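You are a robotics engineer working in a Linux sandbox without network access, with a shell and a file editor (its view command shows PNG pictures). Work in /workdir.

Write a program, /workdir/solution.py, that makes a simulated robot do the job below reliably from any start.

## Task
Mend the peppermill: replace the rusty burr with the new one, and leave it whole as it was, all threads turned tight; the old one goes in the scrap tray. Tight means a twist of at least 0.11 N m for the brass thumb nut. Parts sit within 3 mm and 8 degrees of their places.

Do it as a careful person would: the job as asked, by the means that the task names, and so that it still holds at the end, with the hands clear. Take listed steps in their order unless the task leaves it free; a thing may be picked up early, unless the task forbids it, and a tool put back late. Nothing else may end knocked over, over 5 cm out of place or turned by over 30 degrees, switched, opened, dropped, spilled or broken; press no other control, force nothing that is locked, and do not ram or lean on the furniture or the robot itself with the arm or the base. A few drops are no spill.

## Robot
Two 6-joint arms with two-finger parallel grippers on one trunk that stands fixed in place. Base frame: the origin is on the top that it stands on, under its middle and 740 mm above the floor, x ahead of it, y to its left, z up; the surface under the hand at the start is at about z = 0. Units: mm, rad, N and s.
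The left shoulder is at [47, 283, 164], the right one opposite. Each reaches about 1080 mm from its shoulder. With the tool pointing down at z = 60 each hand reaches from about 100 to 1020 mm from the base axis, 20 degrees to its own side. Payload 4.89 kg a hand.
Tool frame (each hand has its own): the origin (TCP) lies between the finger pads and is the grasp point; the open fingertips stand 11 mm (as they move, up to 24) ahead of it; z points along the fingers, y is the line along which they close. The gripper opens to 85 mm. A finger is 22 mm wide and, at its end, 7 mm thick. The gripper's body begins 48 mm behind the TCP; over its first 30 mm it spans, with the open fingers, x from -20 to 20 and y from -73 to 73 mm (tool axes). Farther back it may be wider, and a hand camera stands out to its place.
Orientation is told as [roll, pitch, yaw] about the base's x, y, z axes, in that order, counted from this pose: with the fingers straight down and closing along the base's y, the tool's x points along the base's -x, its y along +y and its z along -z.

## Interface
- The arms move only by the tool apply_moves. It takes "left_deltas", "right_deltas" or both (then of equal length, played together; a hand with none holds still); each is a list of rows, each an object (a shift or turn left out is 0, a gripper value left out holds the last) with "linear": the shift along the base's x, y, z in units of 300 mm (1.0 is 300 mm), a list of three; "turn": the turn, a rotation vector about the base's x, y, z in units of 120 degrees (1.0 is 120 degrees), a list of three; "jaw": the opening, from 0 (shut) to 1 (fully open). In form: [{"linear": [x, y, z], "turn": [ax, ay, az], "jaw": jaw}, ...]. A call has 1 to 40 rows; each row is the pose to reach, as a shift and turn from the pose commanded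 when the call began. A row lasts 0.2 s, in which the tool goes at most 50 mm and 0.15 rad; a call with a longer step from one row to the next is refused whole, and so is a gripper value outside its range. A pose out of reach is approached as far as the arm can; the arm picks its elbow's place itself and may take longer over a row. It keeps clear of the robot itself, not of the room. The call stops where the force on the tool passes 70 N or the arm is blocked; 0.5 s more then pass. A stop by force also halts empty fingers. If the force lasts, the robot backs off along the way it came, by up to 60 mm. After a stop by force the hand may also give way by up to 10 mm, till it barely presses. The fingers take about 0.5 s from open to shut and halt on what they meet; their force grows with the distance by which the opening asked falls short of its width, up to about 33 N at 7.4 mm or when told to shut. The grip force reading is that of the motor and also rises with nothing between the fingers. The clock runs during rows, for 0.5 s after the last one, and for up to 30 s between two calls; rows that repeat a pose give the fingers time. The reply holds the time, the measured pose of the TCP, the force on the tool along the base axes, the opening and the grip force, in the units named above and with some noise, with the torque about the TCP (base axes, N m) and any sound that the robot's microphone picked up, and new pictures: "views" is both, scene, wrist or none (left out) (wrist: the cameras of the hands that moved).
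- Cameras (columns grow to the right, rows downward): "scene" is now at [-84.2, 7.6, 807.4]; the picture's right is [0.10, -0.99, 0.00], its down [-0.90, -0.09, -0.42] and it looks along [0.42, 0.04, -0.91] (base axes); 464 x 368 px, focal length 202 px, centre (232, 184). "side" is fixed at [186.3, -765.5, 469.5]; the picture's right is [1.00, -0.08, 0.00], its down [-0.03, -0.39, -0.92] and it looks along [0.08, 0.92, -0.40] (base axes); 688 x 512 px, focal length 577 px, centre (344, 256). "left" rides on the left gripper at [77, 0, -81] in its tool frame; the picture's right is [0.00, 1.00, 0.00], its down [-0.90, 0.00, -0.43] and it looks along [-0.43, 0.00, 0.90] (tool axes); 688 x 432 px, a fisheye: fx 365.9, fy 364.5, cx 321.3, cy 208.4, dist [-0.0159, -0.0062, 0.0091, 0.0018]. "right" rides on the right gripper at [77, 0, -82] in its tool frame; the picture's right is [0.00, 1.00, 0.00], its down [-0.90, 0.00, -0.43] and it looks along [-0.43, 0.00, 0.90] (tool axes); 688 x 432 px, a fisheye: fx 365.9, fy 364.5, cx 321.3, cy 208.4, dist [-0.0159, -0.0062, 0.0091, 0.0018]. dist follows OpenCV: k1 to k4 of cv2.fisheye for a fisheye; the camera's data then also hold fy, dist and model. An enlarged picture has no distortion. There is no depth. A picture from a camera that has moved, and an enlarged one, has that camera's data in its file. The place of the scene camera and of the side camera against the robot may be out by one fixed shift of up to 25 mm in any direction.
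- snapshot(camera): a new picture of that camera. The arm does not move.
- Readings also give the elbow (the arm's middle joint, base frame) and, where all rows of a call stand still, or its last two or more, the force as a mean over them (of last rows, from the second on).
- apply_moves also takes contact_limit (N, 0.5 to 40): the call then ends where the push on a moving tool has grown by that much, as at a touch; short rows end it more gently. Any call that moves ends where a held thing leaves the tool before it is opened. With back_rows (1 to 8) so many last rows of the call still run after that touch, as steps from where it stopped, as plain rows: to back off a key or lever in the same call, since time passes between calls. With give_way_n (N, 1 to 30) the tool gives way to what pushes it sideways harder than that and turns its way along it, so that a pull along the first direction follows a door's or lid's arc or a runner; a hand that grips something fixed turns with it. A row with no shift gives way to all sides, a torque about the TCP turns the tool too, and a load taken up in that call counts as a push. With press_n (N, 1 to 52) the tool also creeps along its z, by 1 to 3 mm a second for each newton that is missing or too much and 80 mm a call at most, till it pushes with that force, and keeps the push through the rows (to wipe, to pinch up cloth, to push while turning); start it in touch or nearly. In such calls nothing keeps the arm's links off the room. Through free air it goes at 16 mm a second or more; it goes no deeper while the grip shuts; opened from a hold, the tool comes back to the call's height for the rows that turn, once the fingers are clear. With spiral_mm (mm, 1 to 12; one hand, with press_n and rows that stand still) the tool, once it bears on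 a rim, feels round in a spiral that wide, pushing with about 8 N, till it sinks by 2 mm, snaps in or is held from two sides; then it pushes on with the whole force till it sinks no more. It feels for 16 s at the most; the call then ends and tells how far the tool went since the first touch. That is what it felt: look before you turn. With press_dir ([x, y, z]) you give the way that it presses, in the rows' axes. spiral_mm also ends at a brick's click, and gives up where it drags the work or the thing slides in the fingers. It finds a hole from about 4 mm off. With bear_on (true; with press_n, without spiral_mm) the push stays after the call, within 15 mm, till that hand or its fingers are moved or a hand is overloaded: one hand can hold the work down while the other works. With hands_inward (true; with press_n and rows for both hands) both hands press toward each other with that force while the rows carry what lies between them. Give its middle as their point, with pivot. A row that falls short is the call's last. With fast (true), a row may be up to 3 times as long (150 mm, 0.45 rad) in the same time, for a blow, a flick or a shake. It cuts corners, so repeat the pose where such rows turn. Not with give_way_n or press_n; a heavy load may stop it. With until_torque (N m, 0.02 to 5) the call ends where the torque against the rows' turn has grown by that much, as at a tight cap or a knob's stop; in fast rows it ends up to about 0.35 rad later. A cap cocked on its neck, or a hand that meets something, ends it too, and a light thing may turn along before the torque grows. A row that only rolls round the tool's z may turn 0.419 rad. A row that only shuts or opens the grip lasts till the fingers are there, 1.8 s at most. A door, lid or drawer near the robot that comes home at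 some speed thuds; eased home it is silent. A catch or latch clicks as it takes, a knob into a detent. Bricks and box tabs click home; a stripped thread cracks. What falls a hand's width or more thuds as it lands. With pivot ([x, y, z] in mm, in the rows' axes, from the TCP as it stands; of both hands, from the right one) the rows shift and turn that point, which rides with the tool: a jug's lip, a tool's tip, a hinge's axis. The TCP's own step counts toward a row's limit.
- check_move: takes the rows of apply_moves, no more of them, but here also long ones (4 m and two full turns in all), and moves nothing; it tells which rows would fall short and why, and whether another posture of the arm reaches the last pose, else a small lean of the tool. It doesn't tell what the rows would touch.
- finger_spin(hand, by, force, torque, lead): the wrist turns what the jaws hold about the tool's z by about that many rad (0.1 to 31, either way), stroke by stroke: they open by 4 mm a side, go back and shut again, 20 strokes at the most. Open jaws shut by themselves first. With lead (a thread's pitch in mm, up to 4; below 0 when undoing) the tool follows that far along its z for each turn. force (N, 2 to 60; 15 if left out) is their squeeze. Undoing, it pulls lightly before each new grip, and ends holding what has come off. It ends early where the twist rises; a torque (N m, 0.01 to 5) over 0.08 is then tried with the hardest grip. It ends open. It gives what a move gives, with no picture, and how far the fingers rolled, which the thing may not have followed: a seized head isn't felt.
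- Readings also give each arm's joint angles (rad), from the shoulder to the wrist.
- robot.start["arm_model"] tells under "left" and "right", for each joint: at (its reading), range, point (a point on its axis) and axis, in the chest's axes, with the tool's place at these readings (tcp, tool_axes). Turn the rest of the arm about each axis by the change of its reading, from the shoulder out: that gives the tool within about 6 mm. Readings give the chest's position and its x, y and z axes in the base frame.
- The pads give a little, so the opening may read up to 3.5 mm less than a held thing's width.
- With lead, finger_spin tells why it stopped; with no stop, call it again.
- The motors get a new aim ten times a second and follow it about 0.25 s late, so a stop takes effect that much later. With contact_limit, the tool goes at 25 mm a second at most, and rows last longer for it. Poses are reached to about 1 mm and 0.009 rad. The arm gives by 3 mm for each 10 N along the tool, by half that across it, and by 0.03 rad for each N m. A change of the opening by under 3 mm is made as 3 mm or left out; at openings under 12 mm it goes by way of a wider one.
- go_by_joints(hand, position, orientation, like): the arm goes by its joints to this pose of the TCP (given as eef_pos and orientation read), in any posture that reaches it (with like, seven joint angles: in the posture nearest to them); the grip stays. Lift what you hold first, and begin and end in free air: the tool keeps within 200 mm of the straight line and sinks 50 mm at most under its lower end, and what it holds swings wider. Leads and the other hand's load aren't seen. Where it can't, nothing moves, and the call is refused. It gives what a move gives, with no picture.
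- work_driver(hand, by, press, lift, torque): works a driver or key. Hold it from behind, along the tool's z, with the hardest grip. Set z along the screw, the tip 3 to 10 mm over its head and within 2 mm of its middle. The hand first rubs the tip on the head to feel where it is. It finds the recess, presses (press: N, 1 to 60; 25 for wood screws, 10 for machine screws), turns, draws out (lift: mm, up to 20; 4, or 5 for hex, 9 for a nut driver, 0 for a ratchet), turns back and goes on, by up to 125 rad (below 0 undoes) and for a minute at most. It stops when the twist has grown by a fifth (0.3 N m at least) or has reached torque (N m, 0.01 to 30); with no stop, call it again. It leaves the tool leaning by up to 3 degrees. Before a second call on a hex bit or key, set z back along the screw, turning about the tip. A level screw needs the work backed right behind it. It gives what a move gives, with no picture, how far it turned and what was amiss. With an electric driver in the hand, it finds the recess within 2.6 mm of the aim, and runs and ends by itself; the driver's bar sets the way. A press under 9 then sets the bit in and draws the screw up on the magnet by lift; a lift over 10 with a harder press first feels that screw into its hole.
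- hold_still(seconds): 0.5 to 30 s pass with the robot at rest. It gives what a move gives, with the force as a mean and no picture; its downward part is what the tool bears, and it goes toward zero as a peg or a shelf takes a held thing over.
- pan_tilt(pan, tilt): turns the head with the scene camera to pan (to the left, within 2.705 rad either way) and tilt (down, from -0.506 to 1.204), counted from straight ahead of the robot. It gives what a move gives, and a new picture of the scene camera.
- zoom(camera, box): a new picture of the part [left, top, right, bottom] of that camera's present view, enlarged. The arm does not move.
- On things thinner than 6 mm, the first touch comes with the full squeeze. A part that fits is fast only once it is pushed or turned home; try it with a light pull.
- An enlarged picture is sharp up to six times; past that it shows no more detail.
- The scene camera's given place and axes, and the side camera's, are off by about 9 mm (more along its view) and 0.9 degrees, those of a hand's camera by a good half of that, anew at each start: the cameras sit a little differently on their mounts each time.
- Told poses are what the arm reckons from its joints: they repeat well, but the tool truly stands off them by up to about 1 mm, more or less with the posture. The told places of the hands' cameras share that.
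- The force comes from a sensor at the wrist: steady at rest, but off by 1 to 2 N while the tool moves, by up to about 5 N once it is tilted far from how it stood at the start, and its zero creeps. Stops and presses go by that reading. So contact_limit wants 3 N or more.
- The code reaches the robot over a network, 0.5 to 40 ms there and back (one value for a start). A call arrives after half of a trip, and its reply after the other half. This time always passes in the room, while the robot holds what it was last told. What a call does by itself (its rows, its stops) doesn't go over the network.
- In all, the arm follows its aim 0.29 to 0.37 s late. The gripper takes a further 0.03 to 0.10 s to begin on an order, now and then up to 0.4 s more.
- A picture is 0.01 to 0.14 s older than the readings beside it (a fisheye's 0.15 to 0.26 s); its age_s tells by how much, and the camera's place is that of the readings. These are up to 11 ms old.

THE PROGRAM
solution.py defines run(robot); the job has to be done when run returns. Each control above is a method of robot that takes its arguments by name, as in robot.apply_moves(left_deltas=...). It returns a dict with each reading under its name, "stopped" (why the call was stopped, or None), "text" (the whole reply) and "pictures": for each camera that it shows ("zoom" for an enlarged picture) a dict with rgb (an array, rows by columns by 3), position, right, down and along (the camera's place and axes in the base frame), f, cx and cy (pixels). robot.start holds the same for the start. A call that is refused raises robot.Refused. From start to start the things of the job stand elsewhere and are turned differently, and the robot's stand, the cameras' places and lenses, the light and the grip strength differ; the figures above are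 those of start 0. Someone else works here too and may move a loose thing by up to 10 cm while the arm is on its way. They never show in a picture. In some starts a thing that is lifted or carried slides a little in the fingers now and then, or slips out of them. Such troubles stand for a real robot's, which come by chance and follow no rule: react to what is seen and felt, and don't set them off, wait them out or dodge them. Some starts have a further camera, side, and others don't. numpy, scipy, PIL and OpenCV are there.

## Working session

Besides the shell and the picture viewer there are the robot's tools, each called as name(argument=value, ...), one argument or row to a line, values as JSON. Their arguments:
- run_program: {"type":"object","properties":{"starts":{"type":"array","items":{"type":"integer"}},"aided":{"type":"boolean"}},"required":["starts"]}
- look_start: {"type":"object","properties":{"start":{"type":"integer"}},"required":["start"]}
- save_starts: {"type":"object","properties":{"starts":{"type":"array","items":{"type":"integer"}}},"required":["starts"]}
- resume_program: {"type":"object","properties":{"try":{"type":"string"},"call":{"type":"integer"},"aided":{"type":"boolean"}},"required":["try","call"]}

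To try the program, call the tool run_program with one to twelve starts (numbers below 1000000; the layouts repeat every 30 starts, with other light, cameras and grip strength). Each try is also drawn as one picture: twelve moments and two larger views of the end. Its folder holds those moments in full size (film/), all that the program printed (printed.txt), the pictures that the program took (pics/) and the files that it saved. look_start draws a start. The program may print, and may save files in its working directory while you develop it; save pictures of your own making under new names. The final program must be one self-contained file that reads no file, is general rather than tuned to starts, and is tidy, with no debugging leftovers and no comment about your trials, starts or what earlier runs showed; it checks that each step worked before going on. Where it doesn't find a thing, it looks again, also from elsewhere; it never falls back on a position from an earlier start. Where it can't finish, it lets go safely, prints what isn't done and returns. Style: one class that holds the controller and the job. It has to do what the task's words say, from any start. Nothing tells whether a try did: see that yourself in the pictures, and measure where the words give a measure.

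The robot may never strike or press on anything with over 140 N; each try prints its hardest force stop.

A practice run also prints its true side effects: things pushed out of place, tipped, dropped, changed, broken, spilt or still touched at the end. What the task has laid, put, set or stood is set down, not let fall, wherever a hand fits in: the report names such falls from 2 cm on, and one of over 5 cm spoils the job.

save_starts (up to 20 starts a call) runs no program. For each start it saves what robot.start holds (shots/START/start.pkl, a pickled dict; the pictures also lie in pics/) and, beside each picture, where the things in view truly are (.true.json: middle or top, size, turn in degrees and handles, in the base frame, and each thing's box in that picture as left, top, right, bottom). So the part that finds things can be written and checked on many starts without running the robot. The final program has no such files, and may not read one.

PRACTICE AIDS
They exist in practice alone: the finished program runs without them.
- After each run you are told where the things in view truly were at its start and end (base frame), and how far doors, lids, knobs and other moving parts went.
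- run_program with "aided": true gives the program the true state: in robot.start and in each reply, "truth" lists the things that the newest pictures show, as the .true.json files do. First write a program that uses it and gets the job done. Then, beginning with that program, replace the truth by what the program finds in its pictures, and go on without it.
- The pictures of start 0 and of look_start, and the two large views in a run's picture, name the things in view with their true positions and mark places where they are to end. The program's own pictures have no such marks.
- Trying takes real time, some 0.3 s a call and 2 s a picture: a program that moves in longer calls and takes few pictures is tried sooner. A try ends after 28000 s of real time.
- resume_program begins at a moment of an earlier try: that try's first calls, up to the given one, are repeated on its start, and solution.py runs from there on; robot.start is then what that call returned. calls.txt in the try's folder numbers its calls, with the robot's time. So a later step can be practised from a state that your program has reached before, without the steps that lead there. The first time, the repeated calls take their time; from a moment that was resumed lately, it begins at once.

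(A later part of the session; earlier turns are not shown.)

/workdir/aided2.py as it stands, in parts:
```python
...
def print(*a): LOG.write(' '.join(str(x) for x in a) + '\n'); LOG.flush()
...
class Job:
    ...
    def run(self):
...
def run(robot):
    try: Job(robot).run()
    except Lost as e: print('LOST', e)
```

```bash
cd /workdir; ls; cat aided2.py
```

```text
aided.py
aided2.py
base.py
e1.py
e2.py
e3.py
e4.py
e5.py
e6.py
e7.py
mont.py
pics
runs
shots
solution.py
start0
tab.py
v
import numpy as np, cv2, pickle
LOG = open('log.txt', 'w')
def print(*a): LOG.write(' '.join(str(x) for x in a) + '\n'); LOG.flush()
from scipy.spatial.transform import Rotation as Rot
DOWN = np.diag([-1.0, 1.0, -1.0]); Z = np.array([0, 0, 1.]); ARM = np.array([60., -420])
def rz(a): return Rot.from_euler('z', a).as_matrix()
def ry(a): return Rot.from_euler('y', a).as_matrix()
def tool_rot(yaw, lean=0.0): return rz(yaw) @ ry(lean) @ DOWN
def wrap(a): return (a + np.pi) % (2 * np.pi) - np.pi
def pan_for(p):
    d = np.asarray(p)[:2] - ARM
    return np.arctan2(d[1], d[0]) - np.arcsin(min(1, 127 / np.hypot(*d)))
def project(p, X):
    d = np.atleast_2d(X) - p['position']
    x, y, z = d @ p['right'], d @ p['down'], d @ p['along']
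    if p.get('model') == 'fisheye':
        r = np.hypot(x, y) + 1e-9; th = np.arctan2(r, z); k = p['dist']
        td = th * (1 + k[0]*th**2 + k[1]*th**4 + k[2]*th**6 + k[3]*th**8)
        return np.c_[p['cx'] + p['f'] * td * x / r, p['cy'] + p['fy'] * td * y / r]
    return np.c_[p['cx'] + p['f'] * x / z, p['cy'] + p.get('fy', p['f']) * y / z]
class Lost(Exception): pass
class Job:
    def __init__(self, robot):
        self.robot = robot; self.truth = {}; self.note(robot.start); self.shots = []; self.tag = ''
    def note(self, r):
        if 'right_eef_pos' in r: self.r = r
        for x in r.get('truth') or []:
            old = self.truth.get(x['name']); self.truth[x['name']] = x
        return r
    def T(self, tag, *names):
        for n in names:
            t = self.truth.get(n); print('   T', tag, n, t and (t['centre'], t['yaw'], t['tilt'], t['foot_top_z']))
    def c(self, n): return np.array([*self.truth[n].get('centre', self.truth[n].get('top'))[:2], 0.])
    @property
    def pos(self): return np.array(self.r['right_eef_pos'], float)
    @property
    def rot(self): return Rot.from_euler('xyz', self.r['right_orientation']).as_matrix() @ DOWN
    @property
    def yaw(self):
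        q = self.r['right_joint angles']; y = self.r['right_orientation'][2]
        return q[0] - q[6] + wrap(y - (q[0] - q[6]))
    def brief(self, tag):
        r = self.r; hand = 'right'
        print(tag, 't', r['clock'], r[hand+'_eef_pos'], r[hand+'_orientation'], 'F', r.get('right_mean force', r[hand+'_wrist_force']), 'M', r[hand+'_moment'], 'gap', r[hand+'_finger_gap'], r[hand+'_grip_force'], (r['stopped'] or '')[:60])
    def play(self, rows, **kw):
        r = self.note(self.robot.apply_moves(right_deltas=rows, **kw))
        extra = r['text'].split('head pan')[1].split('\n')[1:]
        extra = [e for e in extra if 'changed by as much' not in e]
        if extra: print('   !!', r['clock'], r['right_eef_pos'], r['right_finger_gap'], extra)
        return r
    def path(self, pos, R, step=40., turn=0.13):
        p0, R0, y0 = self.pos, self.rot, self.yaw
        pos = p0 if pos is None else np.array(pos, float)
        if R is None: R, y1 = R0, y0
        else:
            y1 = Rot.from_matrix(R @ DOWN).as_euler('xyz')[2]; pn = pan_for(pos); y1 = pn + wrap(y1 - pn)
        t0 = Rot.from_matrix(rz(-y0) @ R0 @ DOWN).as_rotvec(); t1 = Rot.from_matrix(rz(-y1) @ R @ DOWN).as_rotvec()
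        n = int(max(1, np.ceil(np.linalg.norm(pos - p0) / step), np.ceil((abs(y1 - y0) + np.linalg.norm(t1 - t0)) / turn)))
        return [(p0 + (pos - p0) * s, rz(y0 + (y1 - y0) * s) @ Rot.from_rotvec(t0 + (t1 - t0) * s).as_matrix() @ DOWN) for s in np.arange(1, n + 1) / n]
    def rows(self, poses, p0, R0, jaw=None):
        out = []
        for p, R in poses:
            row = {'linear': list((p - p0) / 300), 'turn': list(Rot.from_matrix(R @ R0.T).as_rotvec() / np.radians(120))}
            if jaw is not None: row['jaw'] = jaw / 85
            out.append(row)
        return out
    def move(self, pos=None, R=None, jaw=None, step=40., hold=0, **kw):
        poses = self.path(pos, R, step); poses += [poses[-1]] * hold
        p0, R0 = self.pos, self.rot
        while poses:
            part, poses = poses[:22], poses[22:]
            r = self.play(self.rows(part, p0, R0, jaw), **kw); p0, R0 = part[-1]
            if r['stopped']: break
        return r
    def settle(self, pos, R, tol=0.4):
        for k in range(3):
            if np.linalg.norm((self.pos - pos)[:2]) < tol: break
            self.play(self.rows([(pos + 3 * Z, R), (pos, R)], self.pos, self.rot))
    def ok(self, pts, R):
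        poses = []
        for p in pts: poses.append((np.array(p, float), R))
        mid = self.path(pts[0], R, 1000, 1.0)
        return 'every row' in self.robot.check_move(right_deltas=self.rows(mid + poses[1:], self.pos, self.rot))['text']
    def over(self, p, R, z=190, jaw=None):
        if self.pos[2] < z - 2: self.move([*self.pos[:2], z], step=25)
        self.move([p[0], p[1], max(z, self.pos[2])], R, jaw=jaw)
        if self.pos[2] > z + 2: self.move([p[0], p[1], z], R)
    def jaw(self, w):
        return self.play([{'jaw': w / 85}])
    def keep(self, p, kind, tag):
        self.shots.append(dict(tag=tag, kind=kind, cam={k: v for k, v in p.items() if k != 'rgb'}, pos=self.pos, rot=self.rot, gap=self.r['right_finger_gap'], truth=dict(self.truth), t=self.r['clock']))
        pickle.dump(self.shots, open('shots.pkl', 'wb'))
    def snap(self, cam='right', tag=''):
        p = self.note(self.robot.snapshot(camera=cam))['pictures'][cam]
        if cam == 'right': self.keep(p, 'right', tag)
        return p
    def look(self, X, half, tag=''):
        c = self.cam; R = self.rot
        p = dict(c, position=self.pos + R @ c['t'], right=R @ c['r'], down=R @ c['d'], along=R @ c['a'])
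        u, v = project(p, X)[0]
        u = np.clip(u, half, 688 - half); v = np.clip(v, half, 432 - half)
        self.keep(self.note(self.robot.zoom(camera='right', box=[int(u-half), int(v-half), int(u+half), int(v+half)]))['pictures']['zoom'], 'zoom', tag)
    def roll(self, angle, rate=0.4, dz=0, **kw):
        n = int(np.ceil(abs(angle) / rate)); ax = -self.rot[:, 2]
        return self.play([{'turn': list(Z * angle * s / np.radians(120)), 'linear': [0, 0, dz * s / 300]} for s in np.arange(1, n + 1) / n], **kw)
    def held(self, name, tag):
        t = self.truth[name]; d = self.rot.T @ (np.array(t['centre']) - self.pos)
        print('   H', tag, name, 't', self.r['clock'], 'in tool', d.round(1), 'tilt', t['tilt'], 'yaw', t['yaw'], 'gap', self.r['right_finger_gap'], 'z', t['foot_top_z'])
        return not (np.linalg.norm(d) > 50 or self.r['right_finger_gap'] < 5)
    def spots(self):
        m, leaf = self.c('peppermill body'), self.truth['peppermill leaflet']
        taken = [(m, 155), (self.c('new burr'), 135), (self.c('mill scrap'), 135), (np.array([0, 0, 0.]), 140), (np.array([60, -420, 0.]), 270), (np.array([60, 350, 0.]), 250)]
        out = []
        for k in range(3):
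            best = None
            for x in range(100, 500, 10):
                for y in range(-400, 300, 10):
                    p = np.array([x, y, 0.])
                    if x > leaf['centre'][0] - 96 - 70: continue
                    s = min(np.linalg.norm(p - q) - r for q, r in taken)
                    s = min(s, 0) * 10 - np.linalg.norm(p - m)
                    if best is None or s > best[0]: best = (s, p)
            out.append(best[1]); taken.append((best[1], 110))
        print('spots', out)
        return out
    def put(self, q, R, z, w):
        self.over(q, R); self.move(q + (z + 10) * Z, R); self.settle(q + (z + 10) * Z, R)
        self.move(q + (z - 6) * Z, step=2, contact_limit=3); self.brief('put'); p = self.pos
        self.jaw(w); self.move(q + 110 * Z, step=25); return p
    def find(self, name, R, z=120, jaw=85):
        top = self.truth[name]['foot_top_z'][1]
        for k in range(4):
            q = self.c(name); self.over(q, R, jaw=jaw)
            for h in (z, top + 30):
                self.move(q + h * Z, R)
                if h == z: self.look(q + 15 * Z, 110, 'far ' + name)
                else: self.look(q + 15 * Z, 150, 'hover ' + name)
                if np.linalg.norm(self.c(name) - q) > 4:
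                    print('   MOVED', name, q, self.c(name), 'at height', h, self.snap(tag='moved ' + name) and '', 't', self.r['clock'], self.truth[name]['yaw']); break
            else: break
        return self.c(name)
    def mill(self, R, tag='', off=0, half=110):
        for k in range(3):
            m = self.c('peppermill body'); self.over(m - off * R[:, 0], R); self.look(m + 120 * Z - off / 2 * R[:, 0], half, 'mill ' + tag)
            if np.linalg.norm(self.c('peppermill body') - m) < 3: break
            print('   MOVED mill', m, self.c('peppermill body'))
        return self.c('peppermill body')
    def insert(self, name, tcp, R, zs):
        self.settle(np.array([*tcp[:2], zs]), R); self.brief('aim')
        for k in range(6):
            r = self.move(tcp - 3 * Z, step=3, contact_limit=4); self.brief('ins')
            if self.pos[2] < tcp[2] + 2.5: return
            a = k * 2.4
            self.move(self.pos + 3 * Z); self.settle(np.array([tcp[0] + .8 * np.cos(a), tcp[1] + .8 * np.sin(a), self.pos[2]]), R); tcp = np.array([*self.pos[:2], tcp[2]])
        print('   STUCK', name); self.snap('side')
    def lift(self, name, dz, step=10):
        z0 = self.pos[2]
        for h in (10, 20, 30, dz):
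            r = self.move([*self.pos[:2], z0 + h], step=step)
            if r['stopped']: print('   SLIP', name, 'below', h); break
        self.look(self.pos + 15 * self.rot[:, 2], 150, 'held ' + name)
        ok = self.held(name, 'lifted')
        if not ok:
            self.snap('side'); self.jaw(60); self.move([*self.pos[:2], 200]); self.snap(tag='slipped ' + name); self.T('slipped', name)
            if self.truth[name]['tilt'] > 10: raise Lost(name)
        return ok
    def off_mill(self, name, R, w, z, top):
        for k in range(4):
            m = self.mill(R, 'take ' + name); self.move(m + 170 * Z, jaw=w); self.move(m + z * Z, step=15); self.settle(m + z * Z, R); self.jaw(0)
            if self.lift(name, top - z): return
        raise Lost(name)
    def run(self):
        p = self.robot.start['pictures']['right']; R = self.rot
        self.cam = dict({k: v for k, v in p.items() if k != 'rgb'}, t=R.T @ (p['position'] - self.pos), r=R.T @ p['right'], d=R.T @ p['down'], a=R.T @ p['along'])
        d = np.array([470, 290, 580]) - self.r['left_eef_pos']; n = int(np.ceil(np.linalg.norm(d) / 40))
        self.note(self.robot.apply_moves(left_deltas=[{'linear': list(d * s / n / 300)} for s in range(1, n + 1)]))
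        self.move([*self.pos[:2], 400])
        for y in (-200, 120):
            self.move([230, y, 400], tool_rot(0)); self.snap(tag='survey')
        m = self.c('peppermill body'); cy = np.radians(self.truth['peppermill body']['yaw']); R = tool_rot(cy + np.pi); pn = pan_for(m)
        self.over(m, tool_rot(pn), 280); self.look(m + 80 * Z, 130, 'mill high')
        for a in (0, -1.9, 1.9): m = self.mill(tool_rot(pn + a), 'cal', half=130)
        spots = self.spots(); z = 153
        self.move(m + 180 * Z, tool_rot(pn - 2.9), jaw=36); self.move(m + z * Z, step=10); self.settle(m + z * Z, tool_rot(pn - 2.9))
        for k in range(9):
            self.jaw(0); self.roll(5.8, dz=1); self.brief('undo')
            if k >= 6:
                self.move(self.pos + 2 * Z, step=1, hold=3); self.brief('pull')
                if self.r['right_mean force'][2] > -3: break
                self.move(self.pos - 1.5 * Z, step=2)
            self.jaw(36); self.roll(-5.8); z += 0.92; self.settle(m + z * Z, tool_rot(pn - 2.9), 0.8)
        if not self.lift('brass thumb nut', 35): self.off_mill('brass thumb nut', R, 40, 159, 190)
        def park(name, q, z, w):
            self.over(q, R); self.look(self.pos + 15 * self.rot[:, 2], 150, 'held ' + name)
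            if not self.held(name, 'carried'): raise Lost(name)
            p = self.put(q, R, z, w); return p
        at = {}
        at['nut'] = park('brass thumb nut', spots[2], 26, 45)
        self.off_mill('mill crank', R, 36, 140, 185); at['crank'] = park('mill crank', spots[1], 28, 40)
        self.off_mill('brass hopper', R, 85, 113, 200); at['hopper'] = park('brass hopper', spots[0], 48, 85)
        self.off_mill('rusty burr', R, 46, 95, 190)
        q0 = self.c('mill scrap')
        for dx, yw in [(dx, yw) for dx in (0, 30) for yw in (104, 135, 60, 170, 0)]:
            q = q0 + [dx, 0, 0]; Rt = tool_rot(np.radians(yw))
            if self.ok([q + 190 * Z, q + 100 * Z, q + 33 * Z], Rt): break
        else: print('   NO TRAY POSE')
        self.over(q, Rt); self.snap(tag='over tray'); self.held('rusty burr', 'over tray'); q = q + self.c('mill scrap') - q0
        self.put(q, Rt, 34, 46); self.look(q + 15 * Z, 180, 'in tray'); self.T('put', 'rusty burr')
        def lean_for(q):
            d = q[:2] - ARM; a = np.arctan2(d[1], d[0])
            for lean in (0, 12, 20, 28):
                Rb = tool_rot(a, np.radians(lean))
                if self.ok([q + 190 * Z, q + 100 * Z, q + 33 * Z], Rb): break
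            print('lean', lean); return Rb
        self.move([*self.pos[:2], 200]); self.move([300, -150, 200], tool_rot(0.5)); self.snap(tag='table')
        for k in range(4):
            Rb = lean_for(self.c('new burr')); q = self.find('new burr', Rb, jaw=50); Rb = lean_for(q); foot = self.truth['new burr']['foot_top_z'][0]
            tcp = q + (foot + 9) * Z - 20.5 * Rb[:, 2]
            self.move([*tcp[:2], self.pos[2]], Rb); self.move(tcp, step=12); self.settle(tcp, Rb); self.look(q + 15 * Z, 150, 'pregrip new burr'); self.T('pregrip', 'new burr'); self.jaw(0); self.brief('new'); grip = self.pos - (q + foot * Z)
            if self.lift('new burr', 45): break
        turn = rz(cy + np.pi - Rot.from_matrix(Rb @ DOWN).as_euler('xyz')[2]); Rm = turn @ Rb
        m = self.mill(Rm, 'fit new burr', 37, 170)
        if not self.held('new burr', 'over mill'): raise Lost('burr')
        self.over(m + turn @ grip, Rm)
        self.insert('new burr', m + 65 * Z + turn @ grip, Rm, 174); self.jaw(46); self.move([*self.pos[:2], 190], step=20); self.look(m + 100 * Z, 110, 'fitted new burr'); self.T('fit', 'new burr', 'peppermill body')
        for name, key, w, zg, zs, zseat in [('brass hopper', 'hopper', 85, 48, 192, 113), ('mill crank', 'crank', 36, 25, 168, 140), ('brass thumb nut', 'nut', 40, 26, 168, 159)]:
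            self.truth[name] = dict(self.truth[name], centre=list(at[key]), foot_top_z=[0, {'hopper': 48, 'crank': 30, 'nut': 19}[key]])
            for k in range(4):
                q = self.find(name, R, jaw=w); Rg = R
                if key == 'crank':
                    a = np.radians(self.truth[name]['yaw']); q = q - 30 * np.array([np.cos(a), np.sin(a), 0]); Rg = tool_rot(a + np.pi)
                if np.linalg.norm((q - at[key])[:2]) < 1.2: q = np.array([*at[key][:2], 0])
                self.move([*q[:2], self.pos[2]], Rg); self.move(q + zg * Z, step=12); self.settle(q + zg * Z, Rg); self.look(q + 15 * Z, 150, 'pregrip ' + name); self.T('pregrip', name); self.jaw(0); self.brief('grip')
                if self.lift(name, 45): break
            self.over(self.pos, R, 200); m = self.mill(R, 'fit ' + name, 37, 170)
            if not self.held(name, 'over mill'): raise Lost(name)
            self.move(m + zs * Z); self.look(m + 140 * Z, 170, 'aim ' + name); self.held(name, 'aim')
            self.insert(name, m + zseat * Z, R, zs)
            if key != 'nut':
                self.jaw(w); self.move([*self.pos[:2], 190], step=20); self.look(m + 120 * Z, 130, 'fitted ' + name); self.T('fit', name, 'peppermill body')
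        self.jaw(40); self.move(m + 200 * Z); self.look(m + 120 * Z, 130, 'nut loose'); self.T('end', 'brass thumb nut', 'mill crank', 'brass hopper', 'peppermill body')
def run(robot):
    try: Job(robot).run()
    except Lost as e: print('LOST', e)
```

```bash
cd /workdir; cat mont.py; ls runs; ls runs/014_start5 runs/014_start5/pics | head -120
```

```text
import sys, cv2, numpy as np, glob
# usage: mont.py out cols height files...   (each picture is centre-cropped to a square if SQ is set)
import os
out, cols, h = sys.argv[1], int(sys.argv[2]), int(sys.argv[3])
fs = sys.argv[4:]
ims = [cv2.imread(f) for f in fs]
if os.environ.get('SQ'):
    ims = [i[:, (i.shape[1]-i.shape[0])//2:(i.shape[1]+i.shape[0])//2] if i.shape[1] > i.shape[0] else i for i in ims]
ims = [cv2.resize(i, (int(i.shape[1]*h/i.shape[0]), h), interpolation=cv2.INTER_AREA if i.shape[0]>h else cv2.INTER_CUBIC) for i in ims]
for i, f in zip(ims, fs): cv2.putText(i, f.split('/')[-1][:-4], (4, 14), 0, 0.45, (0,255,255), 1)
w = max(i.shape[1] for i in ims)
ims = [np.pad(i, ((0,0),(0,w-i.shape[1]),(0,0))) for i in ims]
while len(ims) % cols: ims.append(np.zeros_like(ims[0]))
cv2.imwrite(out, np.vstack([np.hstack(ims[k:k+cols]) for k in range(0, len(ims), cols)]))
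003_start0
004_start0
005_start0
006_start0
007_start0
008_start0
009_start0
010_start0
011_start0
012_start0
013_start1
013_start2
013_start3
013_start4
014_start10
014_start11
014_start12
014_start19
014_start20
014_start5
014_start6
014_start7
014_start8
014_start9
runs/014_start5:
calls.txt
film
film.png
log.txt
pics
printed.txt
shots.pkl
solution.py

runs/014_start5/pics:
000_left.json
000_left.png
000_right.json
000_right.png
000_scene.json
000_scene.png
000_side.json
000_side.png
005_right.json
005_right.png
007_right.json
007_right.png
011_zoom.json
011_zoom.png
014_zoom.json
014_zoom.png
017_zoom.json
017_zoom.png
021_zoom.json
021_zoom.png
068_zoom.json
068_zoom.png
072_zoom.json
072_zoom.png
081_zoom.json
081_zoom.png
090_zoom.json
090_zoom.png
094_zoom.json
094_zoom.png
106_zoom.json
106_zoom.png
115_zoom.json
115_zoom.png
119_zoom.json
119_zoom.png
128_zoom.json
128_zoom.png
137_zoom.json
137_zoom.png
140_right.json
140_right.png
147_zoom.json
147_zoom.png
150_right.json
150_right.png
156_zoom.json
156_zoom.png
158_zoom.json
158_zoom.png
165_zoom.json
165_zoom.png
172_zoom.json
172_zoom.png
175_zoom.json
175_zoom.png
186_zoom.json
186_zoom.png
190_zoom.json
190_zoom.png
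192_zoom.json
192_zoom.png
196_zoom.json
196_zoom.png
202_zoom.json
202_zoom.png
208_zoom.json
208_zoom.png
210_zoom.json
210_zoom.png
233_zoom.json
233_zoom.png
236_zoom.json
236_zoom.png
237_right.json
237_right.png
241_zoom.json
241_zoom.png
243_zoom.json
243_zoom.png
247_zoom.json
247_zoom.png
253_zoom.json
253_zoom.png
258_zoom.json
258_zoom.png
260_zoom.json
260_zoom.png
280_zoom.json
280_zoom.png
283_zoom.json
283_zoom.png
285_zoom.json
285_zoom.png
288_zoom.json
288_zoom.png
294_zoom.json
294_zoom.png
299_zoom.json
299_zoom.png
301_zoom.json
301_zoom.png
306_zoom.json
306_zoom.png
```

```bash
cd /workdir; cat > ds.py <<'E'
import pickle, glob, cv2, numpy as np
def load(run):
    d = 'runs/' + run if not run.startswith('runs') else run
    S = pickle.load(open(d + '/shots.pkl', 'rb'))
    fs = sorted([f for f in glob.glob(d + '/pics/*.png') if ('_right' in f or '_zoom' in f) and '/000_' not in f], key=lambda f: int(f.split('/')[-1].split('_')[0]))
    assert len(fs) >= len(S), (len(fs), len(S))
    for s, f in zip(S, fs): s['file'] = f
    return S
def pic(s):
    p = dict(s['cam']); p['rgb'] = cv2.imread(s['file'])[:, :, ::-1].copy()
    for k in ('position', 'right', 'down', 'along'): p[k] = np.array(p[k], float)
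    return p
RUNS = ['014_start%d' % k for k in (5,6,7,8,9,10,11,12,19,20)]
E
python3 -c "
import ds
S=ds.load('014_start5')
for i,s in enumerate(S): print(i,s['file'][-13:],s['tag'],s['pos'],s['cam']['f'])
print(S[3]['cam']); print(S[3]['truth'])
"

```

```text
0 005_right.png survey [ 229.5 -199.8  399.6] 365.9
1 007_right.png survey [230.2 120.  399.9] 365.9
2 /011_zoom.png mill high [211.7 100.  280.2] 825.2
3 /014_zoom.png mill cal [211.5 101.2 189.6] 874.5
4 /017_zoom.png mill cal [210.9  99.8 190.5] 873.0
5 /021_zoom.png mill cal [211.   99.6 190.1] 872.0
6 /068_zoom.png held brass thumb nut [211.   99.6 196.2] 672.2
7 /072_zoom.png held brass thumb nut [270.9 230.1 190.5] 672.2
8 /081_zoom.png mill take mill crank [210.1  99.6 190.1] 1062.0
9 /090_zoom.png held mill crank [209.9 100.2 185.4] 672.2
10 /094_zoom.png held mill crank [270.2 -40.1 189.4] 672.2
11 /106_zoom.png mill take brass hopper [209.9 100.3 189.8] 1062.0
12 /115_zoom.png held brass hopper [209.5 100.  199.4] 672.2
13 /119_zoom.png held brass hopper [169.7 -50.5 190.2] 672.2
14 /128_zoom.png mill take rusty burr [210.1 100.1 189.8] 1061.3
15 /137_zoom.png held rusty burr [210.5  99.3 190.8] 672.2
16 140_right.png over tray [221.  345.2 190.4] 365.9
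17 /147_zoom.png in tray [222.2 345.1 110.4] 567.0
18 150_right.png table [ 299.4 -150.1  200. ] 365.9
19 /156_zoom.png far new burr [ 228.7 -177.   119.6] 1057.7
20 /158_zoom.png hover new burr [ 229.8 -177.2   62.4] 709.3
21 /165_zoom.png pregrip new burr [ 229.1 -177.3   34.1] 672.2
22 /172_zoom.png held new burr [ 229.1 -177.    79.4] 672.2
23 /175_zoom.png mill fit new burr [212.6 136.9 189.1] 605.3
24 /186_zoom.png fitted new burr [211.1 100.1 190.1] 1065.0
25 /190_zoom.png far brass hopper [169.  -50.7 120.6] 1059.1
26 /192_zoom.png hover brass hopper [169.8 -48.7  78.5] 724.7
27 /196_zoom.png pregrip brass hopper [169.8 -49.7  48.3] 689.3
28 /202_zoom.png held brass hopper [169.7 -49.5  93.4] 672.2
29 /208_zoom.png mill fit brass hopper [212.7 136.  190.2] 605.3
30 /210_zoom.png aim brass hopper [209.9 100.5 191.3] 600.1
31 /233_zoom.png fitted brass hopper [210.4  99.9 190.2] 873.0
32 /236_zoom.png far mill crank [270.8 -41.  120.3] 1057.7
33 237_right.png moved mill crank [270.8 -41.  120.3] 365.9
34 /241_zoom.png far mill crank [269.4 -69.6 120.3] 1056.9
35 /243_zoom.png hover mill crank [268.6 -69.8  60.1] 706.4
36 /247_zoom.png pregrip mill crank [270.9 -40.7  24.9] 672.2
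37 /253_zoom.png held mill crank [270.6 -40.6  70.2] 672.2
38 /258_zoom.png mill fit mill crank [213.2 135.8 190.8] 605.3
39 /260_zoom.png aim mill crank [209.9 100.8 168. ] 579.4
40 /280_zoom.png fitted mill crank [210.3  99.1 190. ] 871.5
41 /283_zoom.png far brass thumb nut [269.9 229.7 119.6] 1056.2
42 /285_zoom.png hover brass thumb nut [269.1 229.6  50.1] 692.4
43 /288_zoom.png pregrip brass thumb nut [269.3 231.1  26.1] 672.2
44 /294_zoom.png held brass thumb nut [269.1 230.7  72. ] 672.2
45 /299_zoom.png mill fit brass thumb nut [212.5 136.9 190.4] 603.6
46 /301_zoom.png aim brass thumb nut [209.8 100.1 168.1] 579.4
47 /306_zoom.png nut loose [209.8  99.8 200.7] 876.0
{'position': array([172.4,  33.4, 270.4]), 'right': array([-0.8686,  0.4955, -0.0036]), 'down': array([0.4455, 0.784 , 0.4323]), 'along': array([ 0.2169,  0.3739, -0.9017]), 'f': 874.5, 'cx': 347.6, 'cy': 318.8, 'age_s': 0.184}
{'peppermill body': {'name': 'peppermill body', 'centre': [211.0, 100.0, 69.0], 'size': [100.0, 100.0, 137.0], 'yaw': -94.0, 'tilt': 0, 'foot_top_z': [0.0, 137.0]}, 'new burr': {'name': 'new burr', 'centre': [229.0, -177.0, 19.0], 'size': [32.0, 32.0, 27.0], 'yaw': -114.0, 'tilt': 0, 'foot_top_z': [5.0, 32.0]}, 'brass hopper': {'name': 'brass hopper', 'centre': [211.0, 100.0, 89.0], 'size': [58.0, 58.0, 48.0], 'yaw': -94.0, 'tilt': 0, 'foot_top_z': [65.0, 113.0]}, 'mill crank': {'name': 'mill crank', 'centre': [209.0, 69.0, 130.0], 'size': [81.0, 22.0, 30.0], 'yaw': -94.0, 'tilt': 0, 'foot_top_z': [115.0, 145.0]}, 'brass thumb nut': {'name': 'brass thumb nut', 'centre': [211.0, 100.0, 137.0], 'size': [25.0, 25.0, 19.0], 'yaw': -94.0, 'tilt': 0, 'foot_top_z': [127.0, 146.0]}, 'rusty burr': {'name': 'rusty burr', 'centre': [211.0, 100.0, 79.0], 'size': [32.0, 32.0, 27.0], 'yaw':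 -94.0, 'tilt': 0, 'foot_top_z': [65.0, 92.0]}, 'mill scrap': {'name': 'mill scrap', 'top': [222.0, 345.0, 4.0], 'size': [104.0, 124.0], 'yaw': -113.0}, 'peppermill leaflet': {'name': 'peppermill leaflet', 'centre': [445.0, 55.0, 133.0], 'size': [420.0, 193.0, 265.0], 'yaw': -86.0, 'tilt': 0, 'foot_top_z': [0.0, 265.0]}, 'blue spares tray': {'name': 'blue spares tray', 'centre': [229.0, -177.0, 6.0], 'size': [110.0, 130.0, 12.0], 'yaw': -114.0, 'tilt': 0, 'foot_top_z': [0.0, 12.0]}, 'scrap tray': {'name': 'scrap tray', 'centre': [222.0, 345.0, 11.0], 'size': [110.0, 130.0, 22.0], 'yaw': -113.0, 'tilt': 0, 'foot_top_z': [0.0, 22.0]}}
```

```bash
cd /workdir; P=runs/014_start5/pics; SQ=1 python3 mont.py v/a.png 4 400 $P/011_zoom.png $P/014_zoom.png $P/017_zoom.png $P/021_zoom.png $P/068_zoom.png $P/081_zoom.png $P/090_zoom.png $P/106_zoom.png $P/115_zoom.png $P/128_zoom.png $P/137_zoom.png $P/147_zoom.png; SQ=1 python3 mont.py v/b.png 4 400 $P/156_zoom.png $P/158_zoom.png $P/165_zoom.png $P/175_zoom.png $P/190_zoom.png $P/192_zoom.png $P/196_zoom.png $P/208_zoom.png $P/210_zoom.png $P/241_zoom.png $P/243_zoom.png $P/247_zoom.png $P/258_zoom.png $P/260_zoom.png $P/283_zoom.png $P/285_zoom.png $P/288_zoom.png $P/299_zoom.png $P/301_zoom.png $P/306_zoom.png; python3 mont.py v/c.png 2 432 $P/005_right.png $P/007_right.png $P/140_right.png $P/150_right.png
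```

```text
(no output)
```

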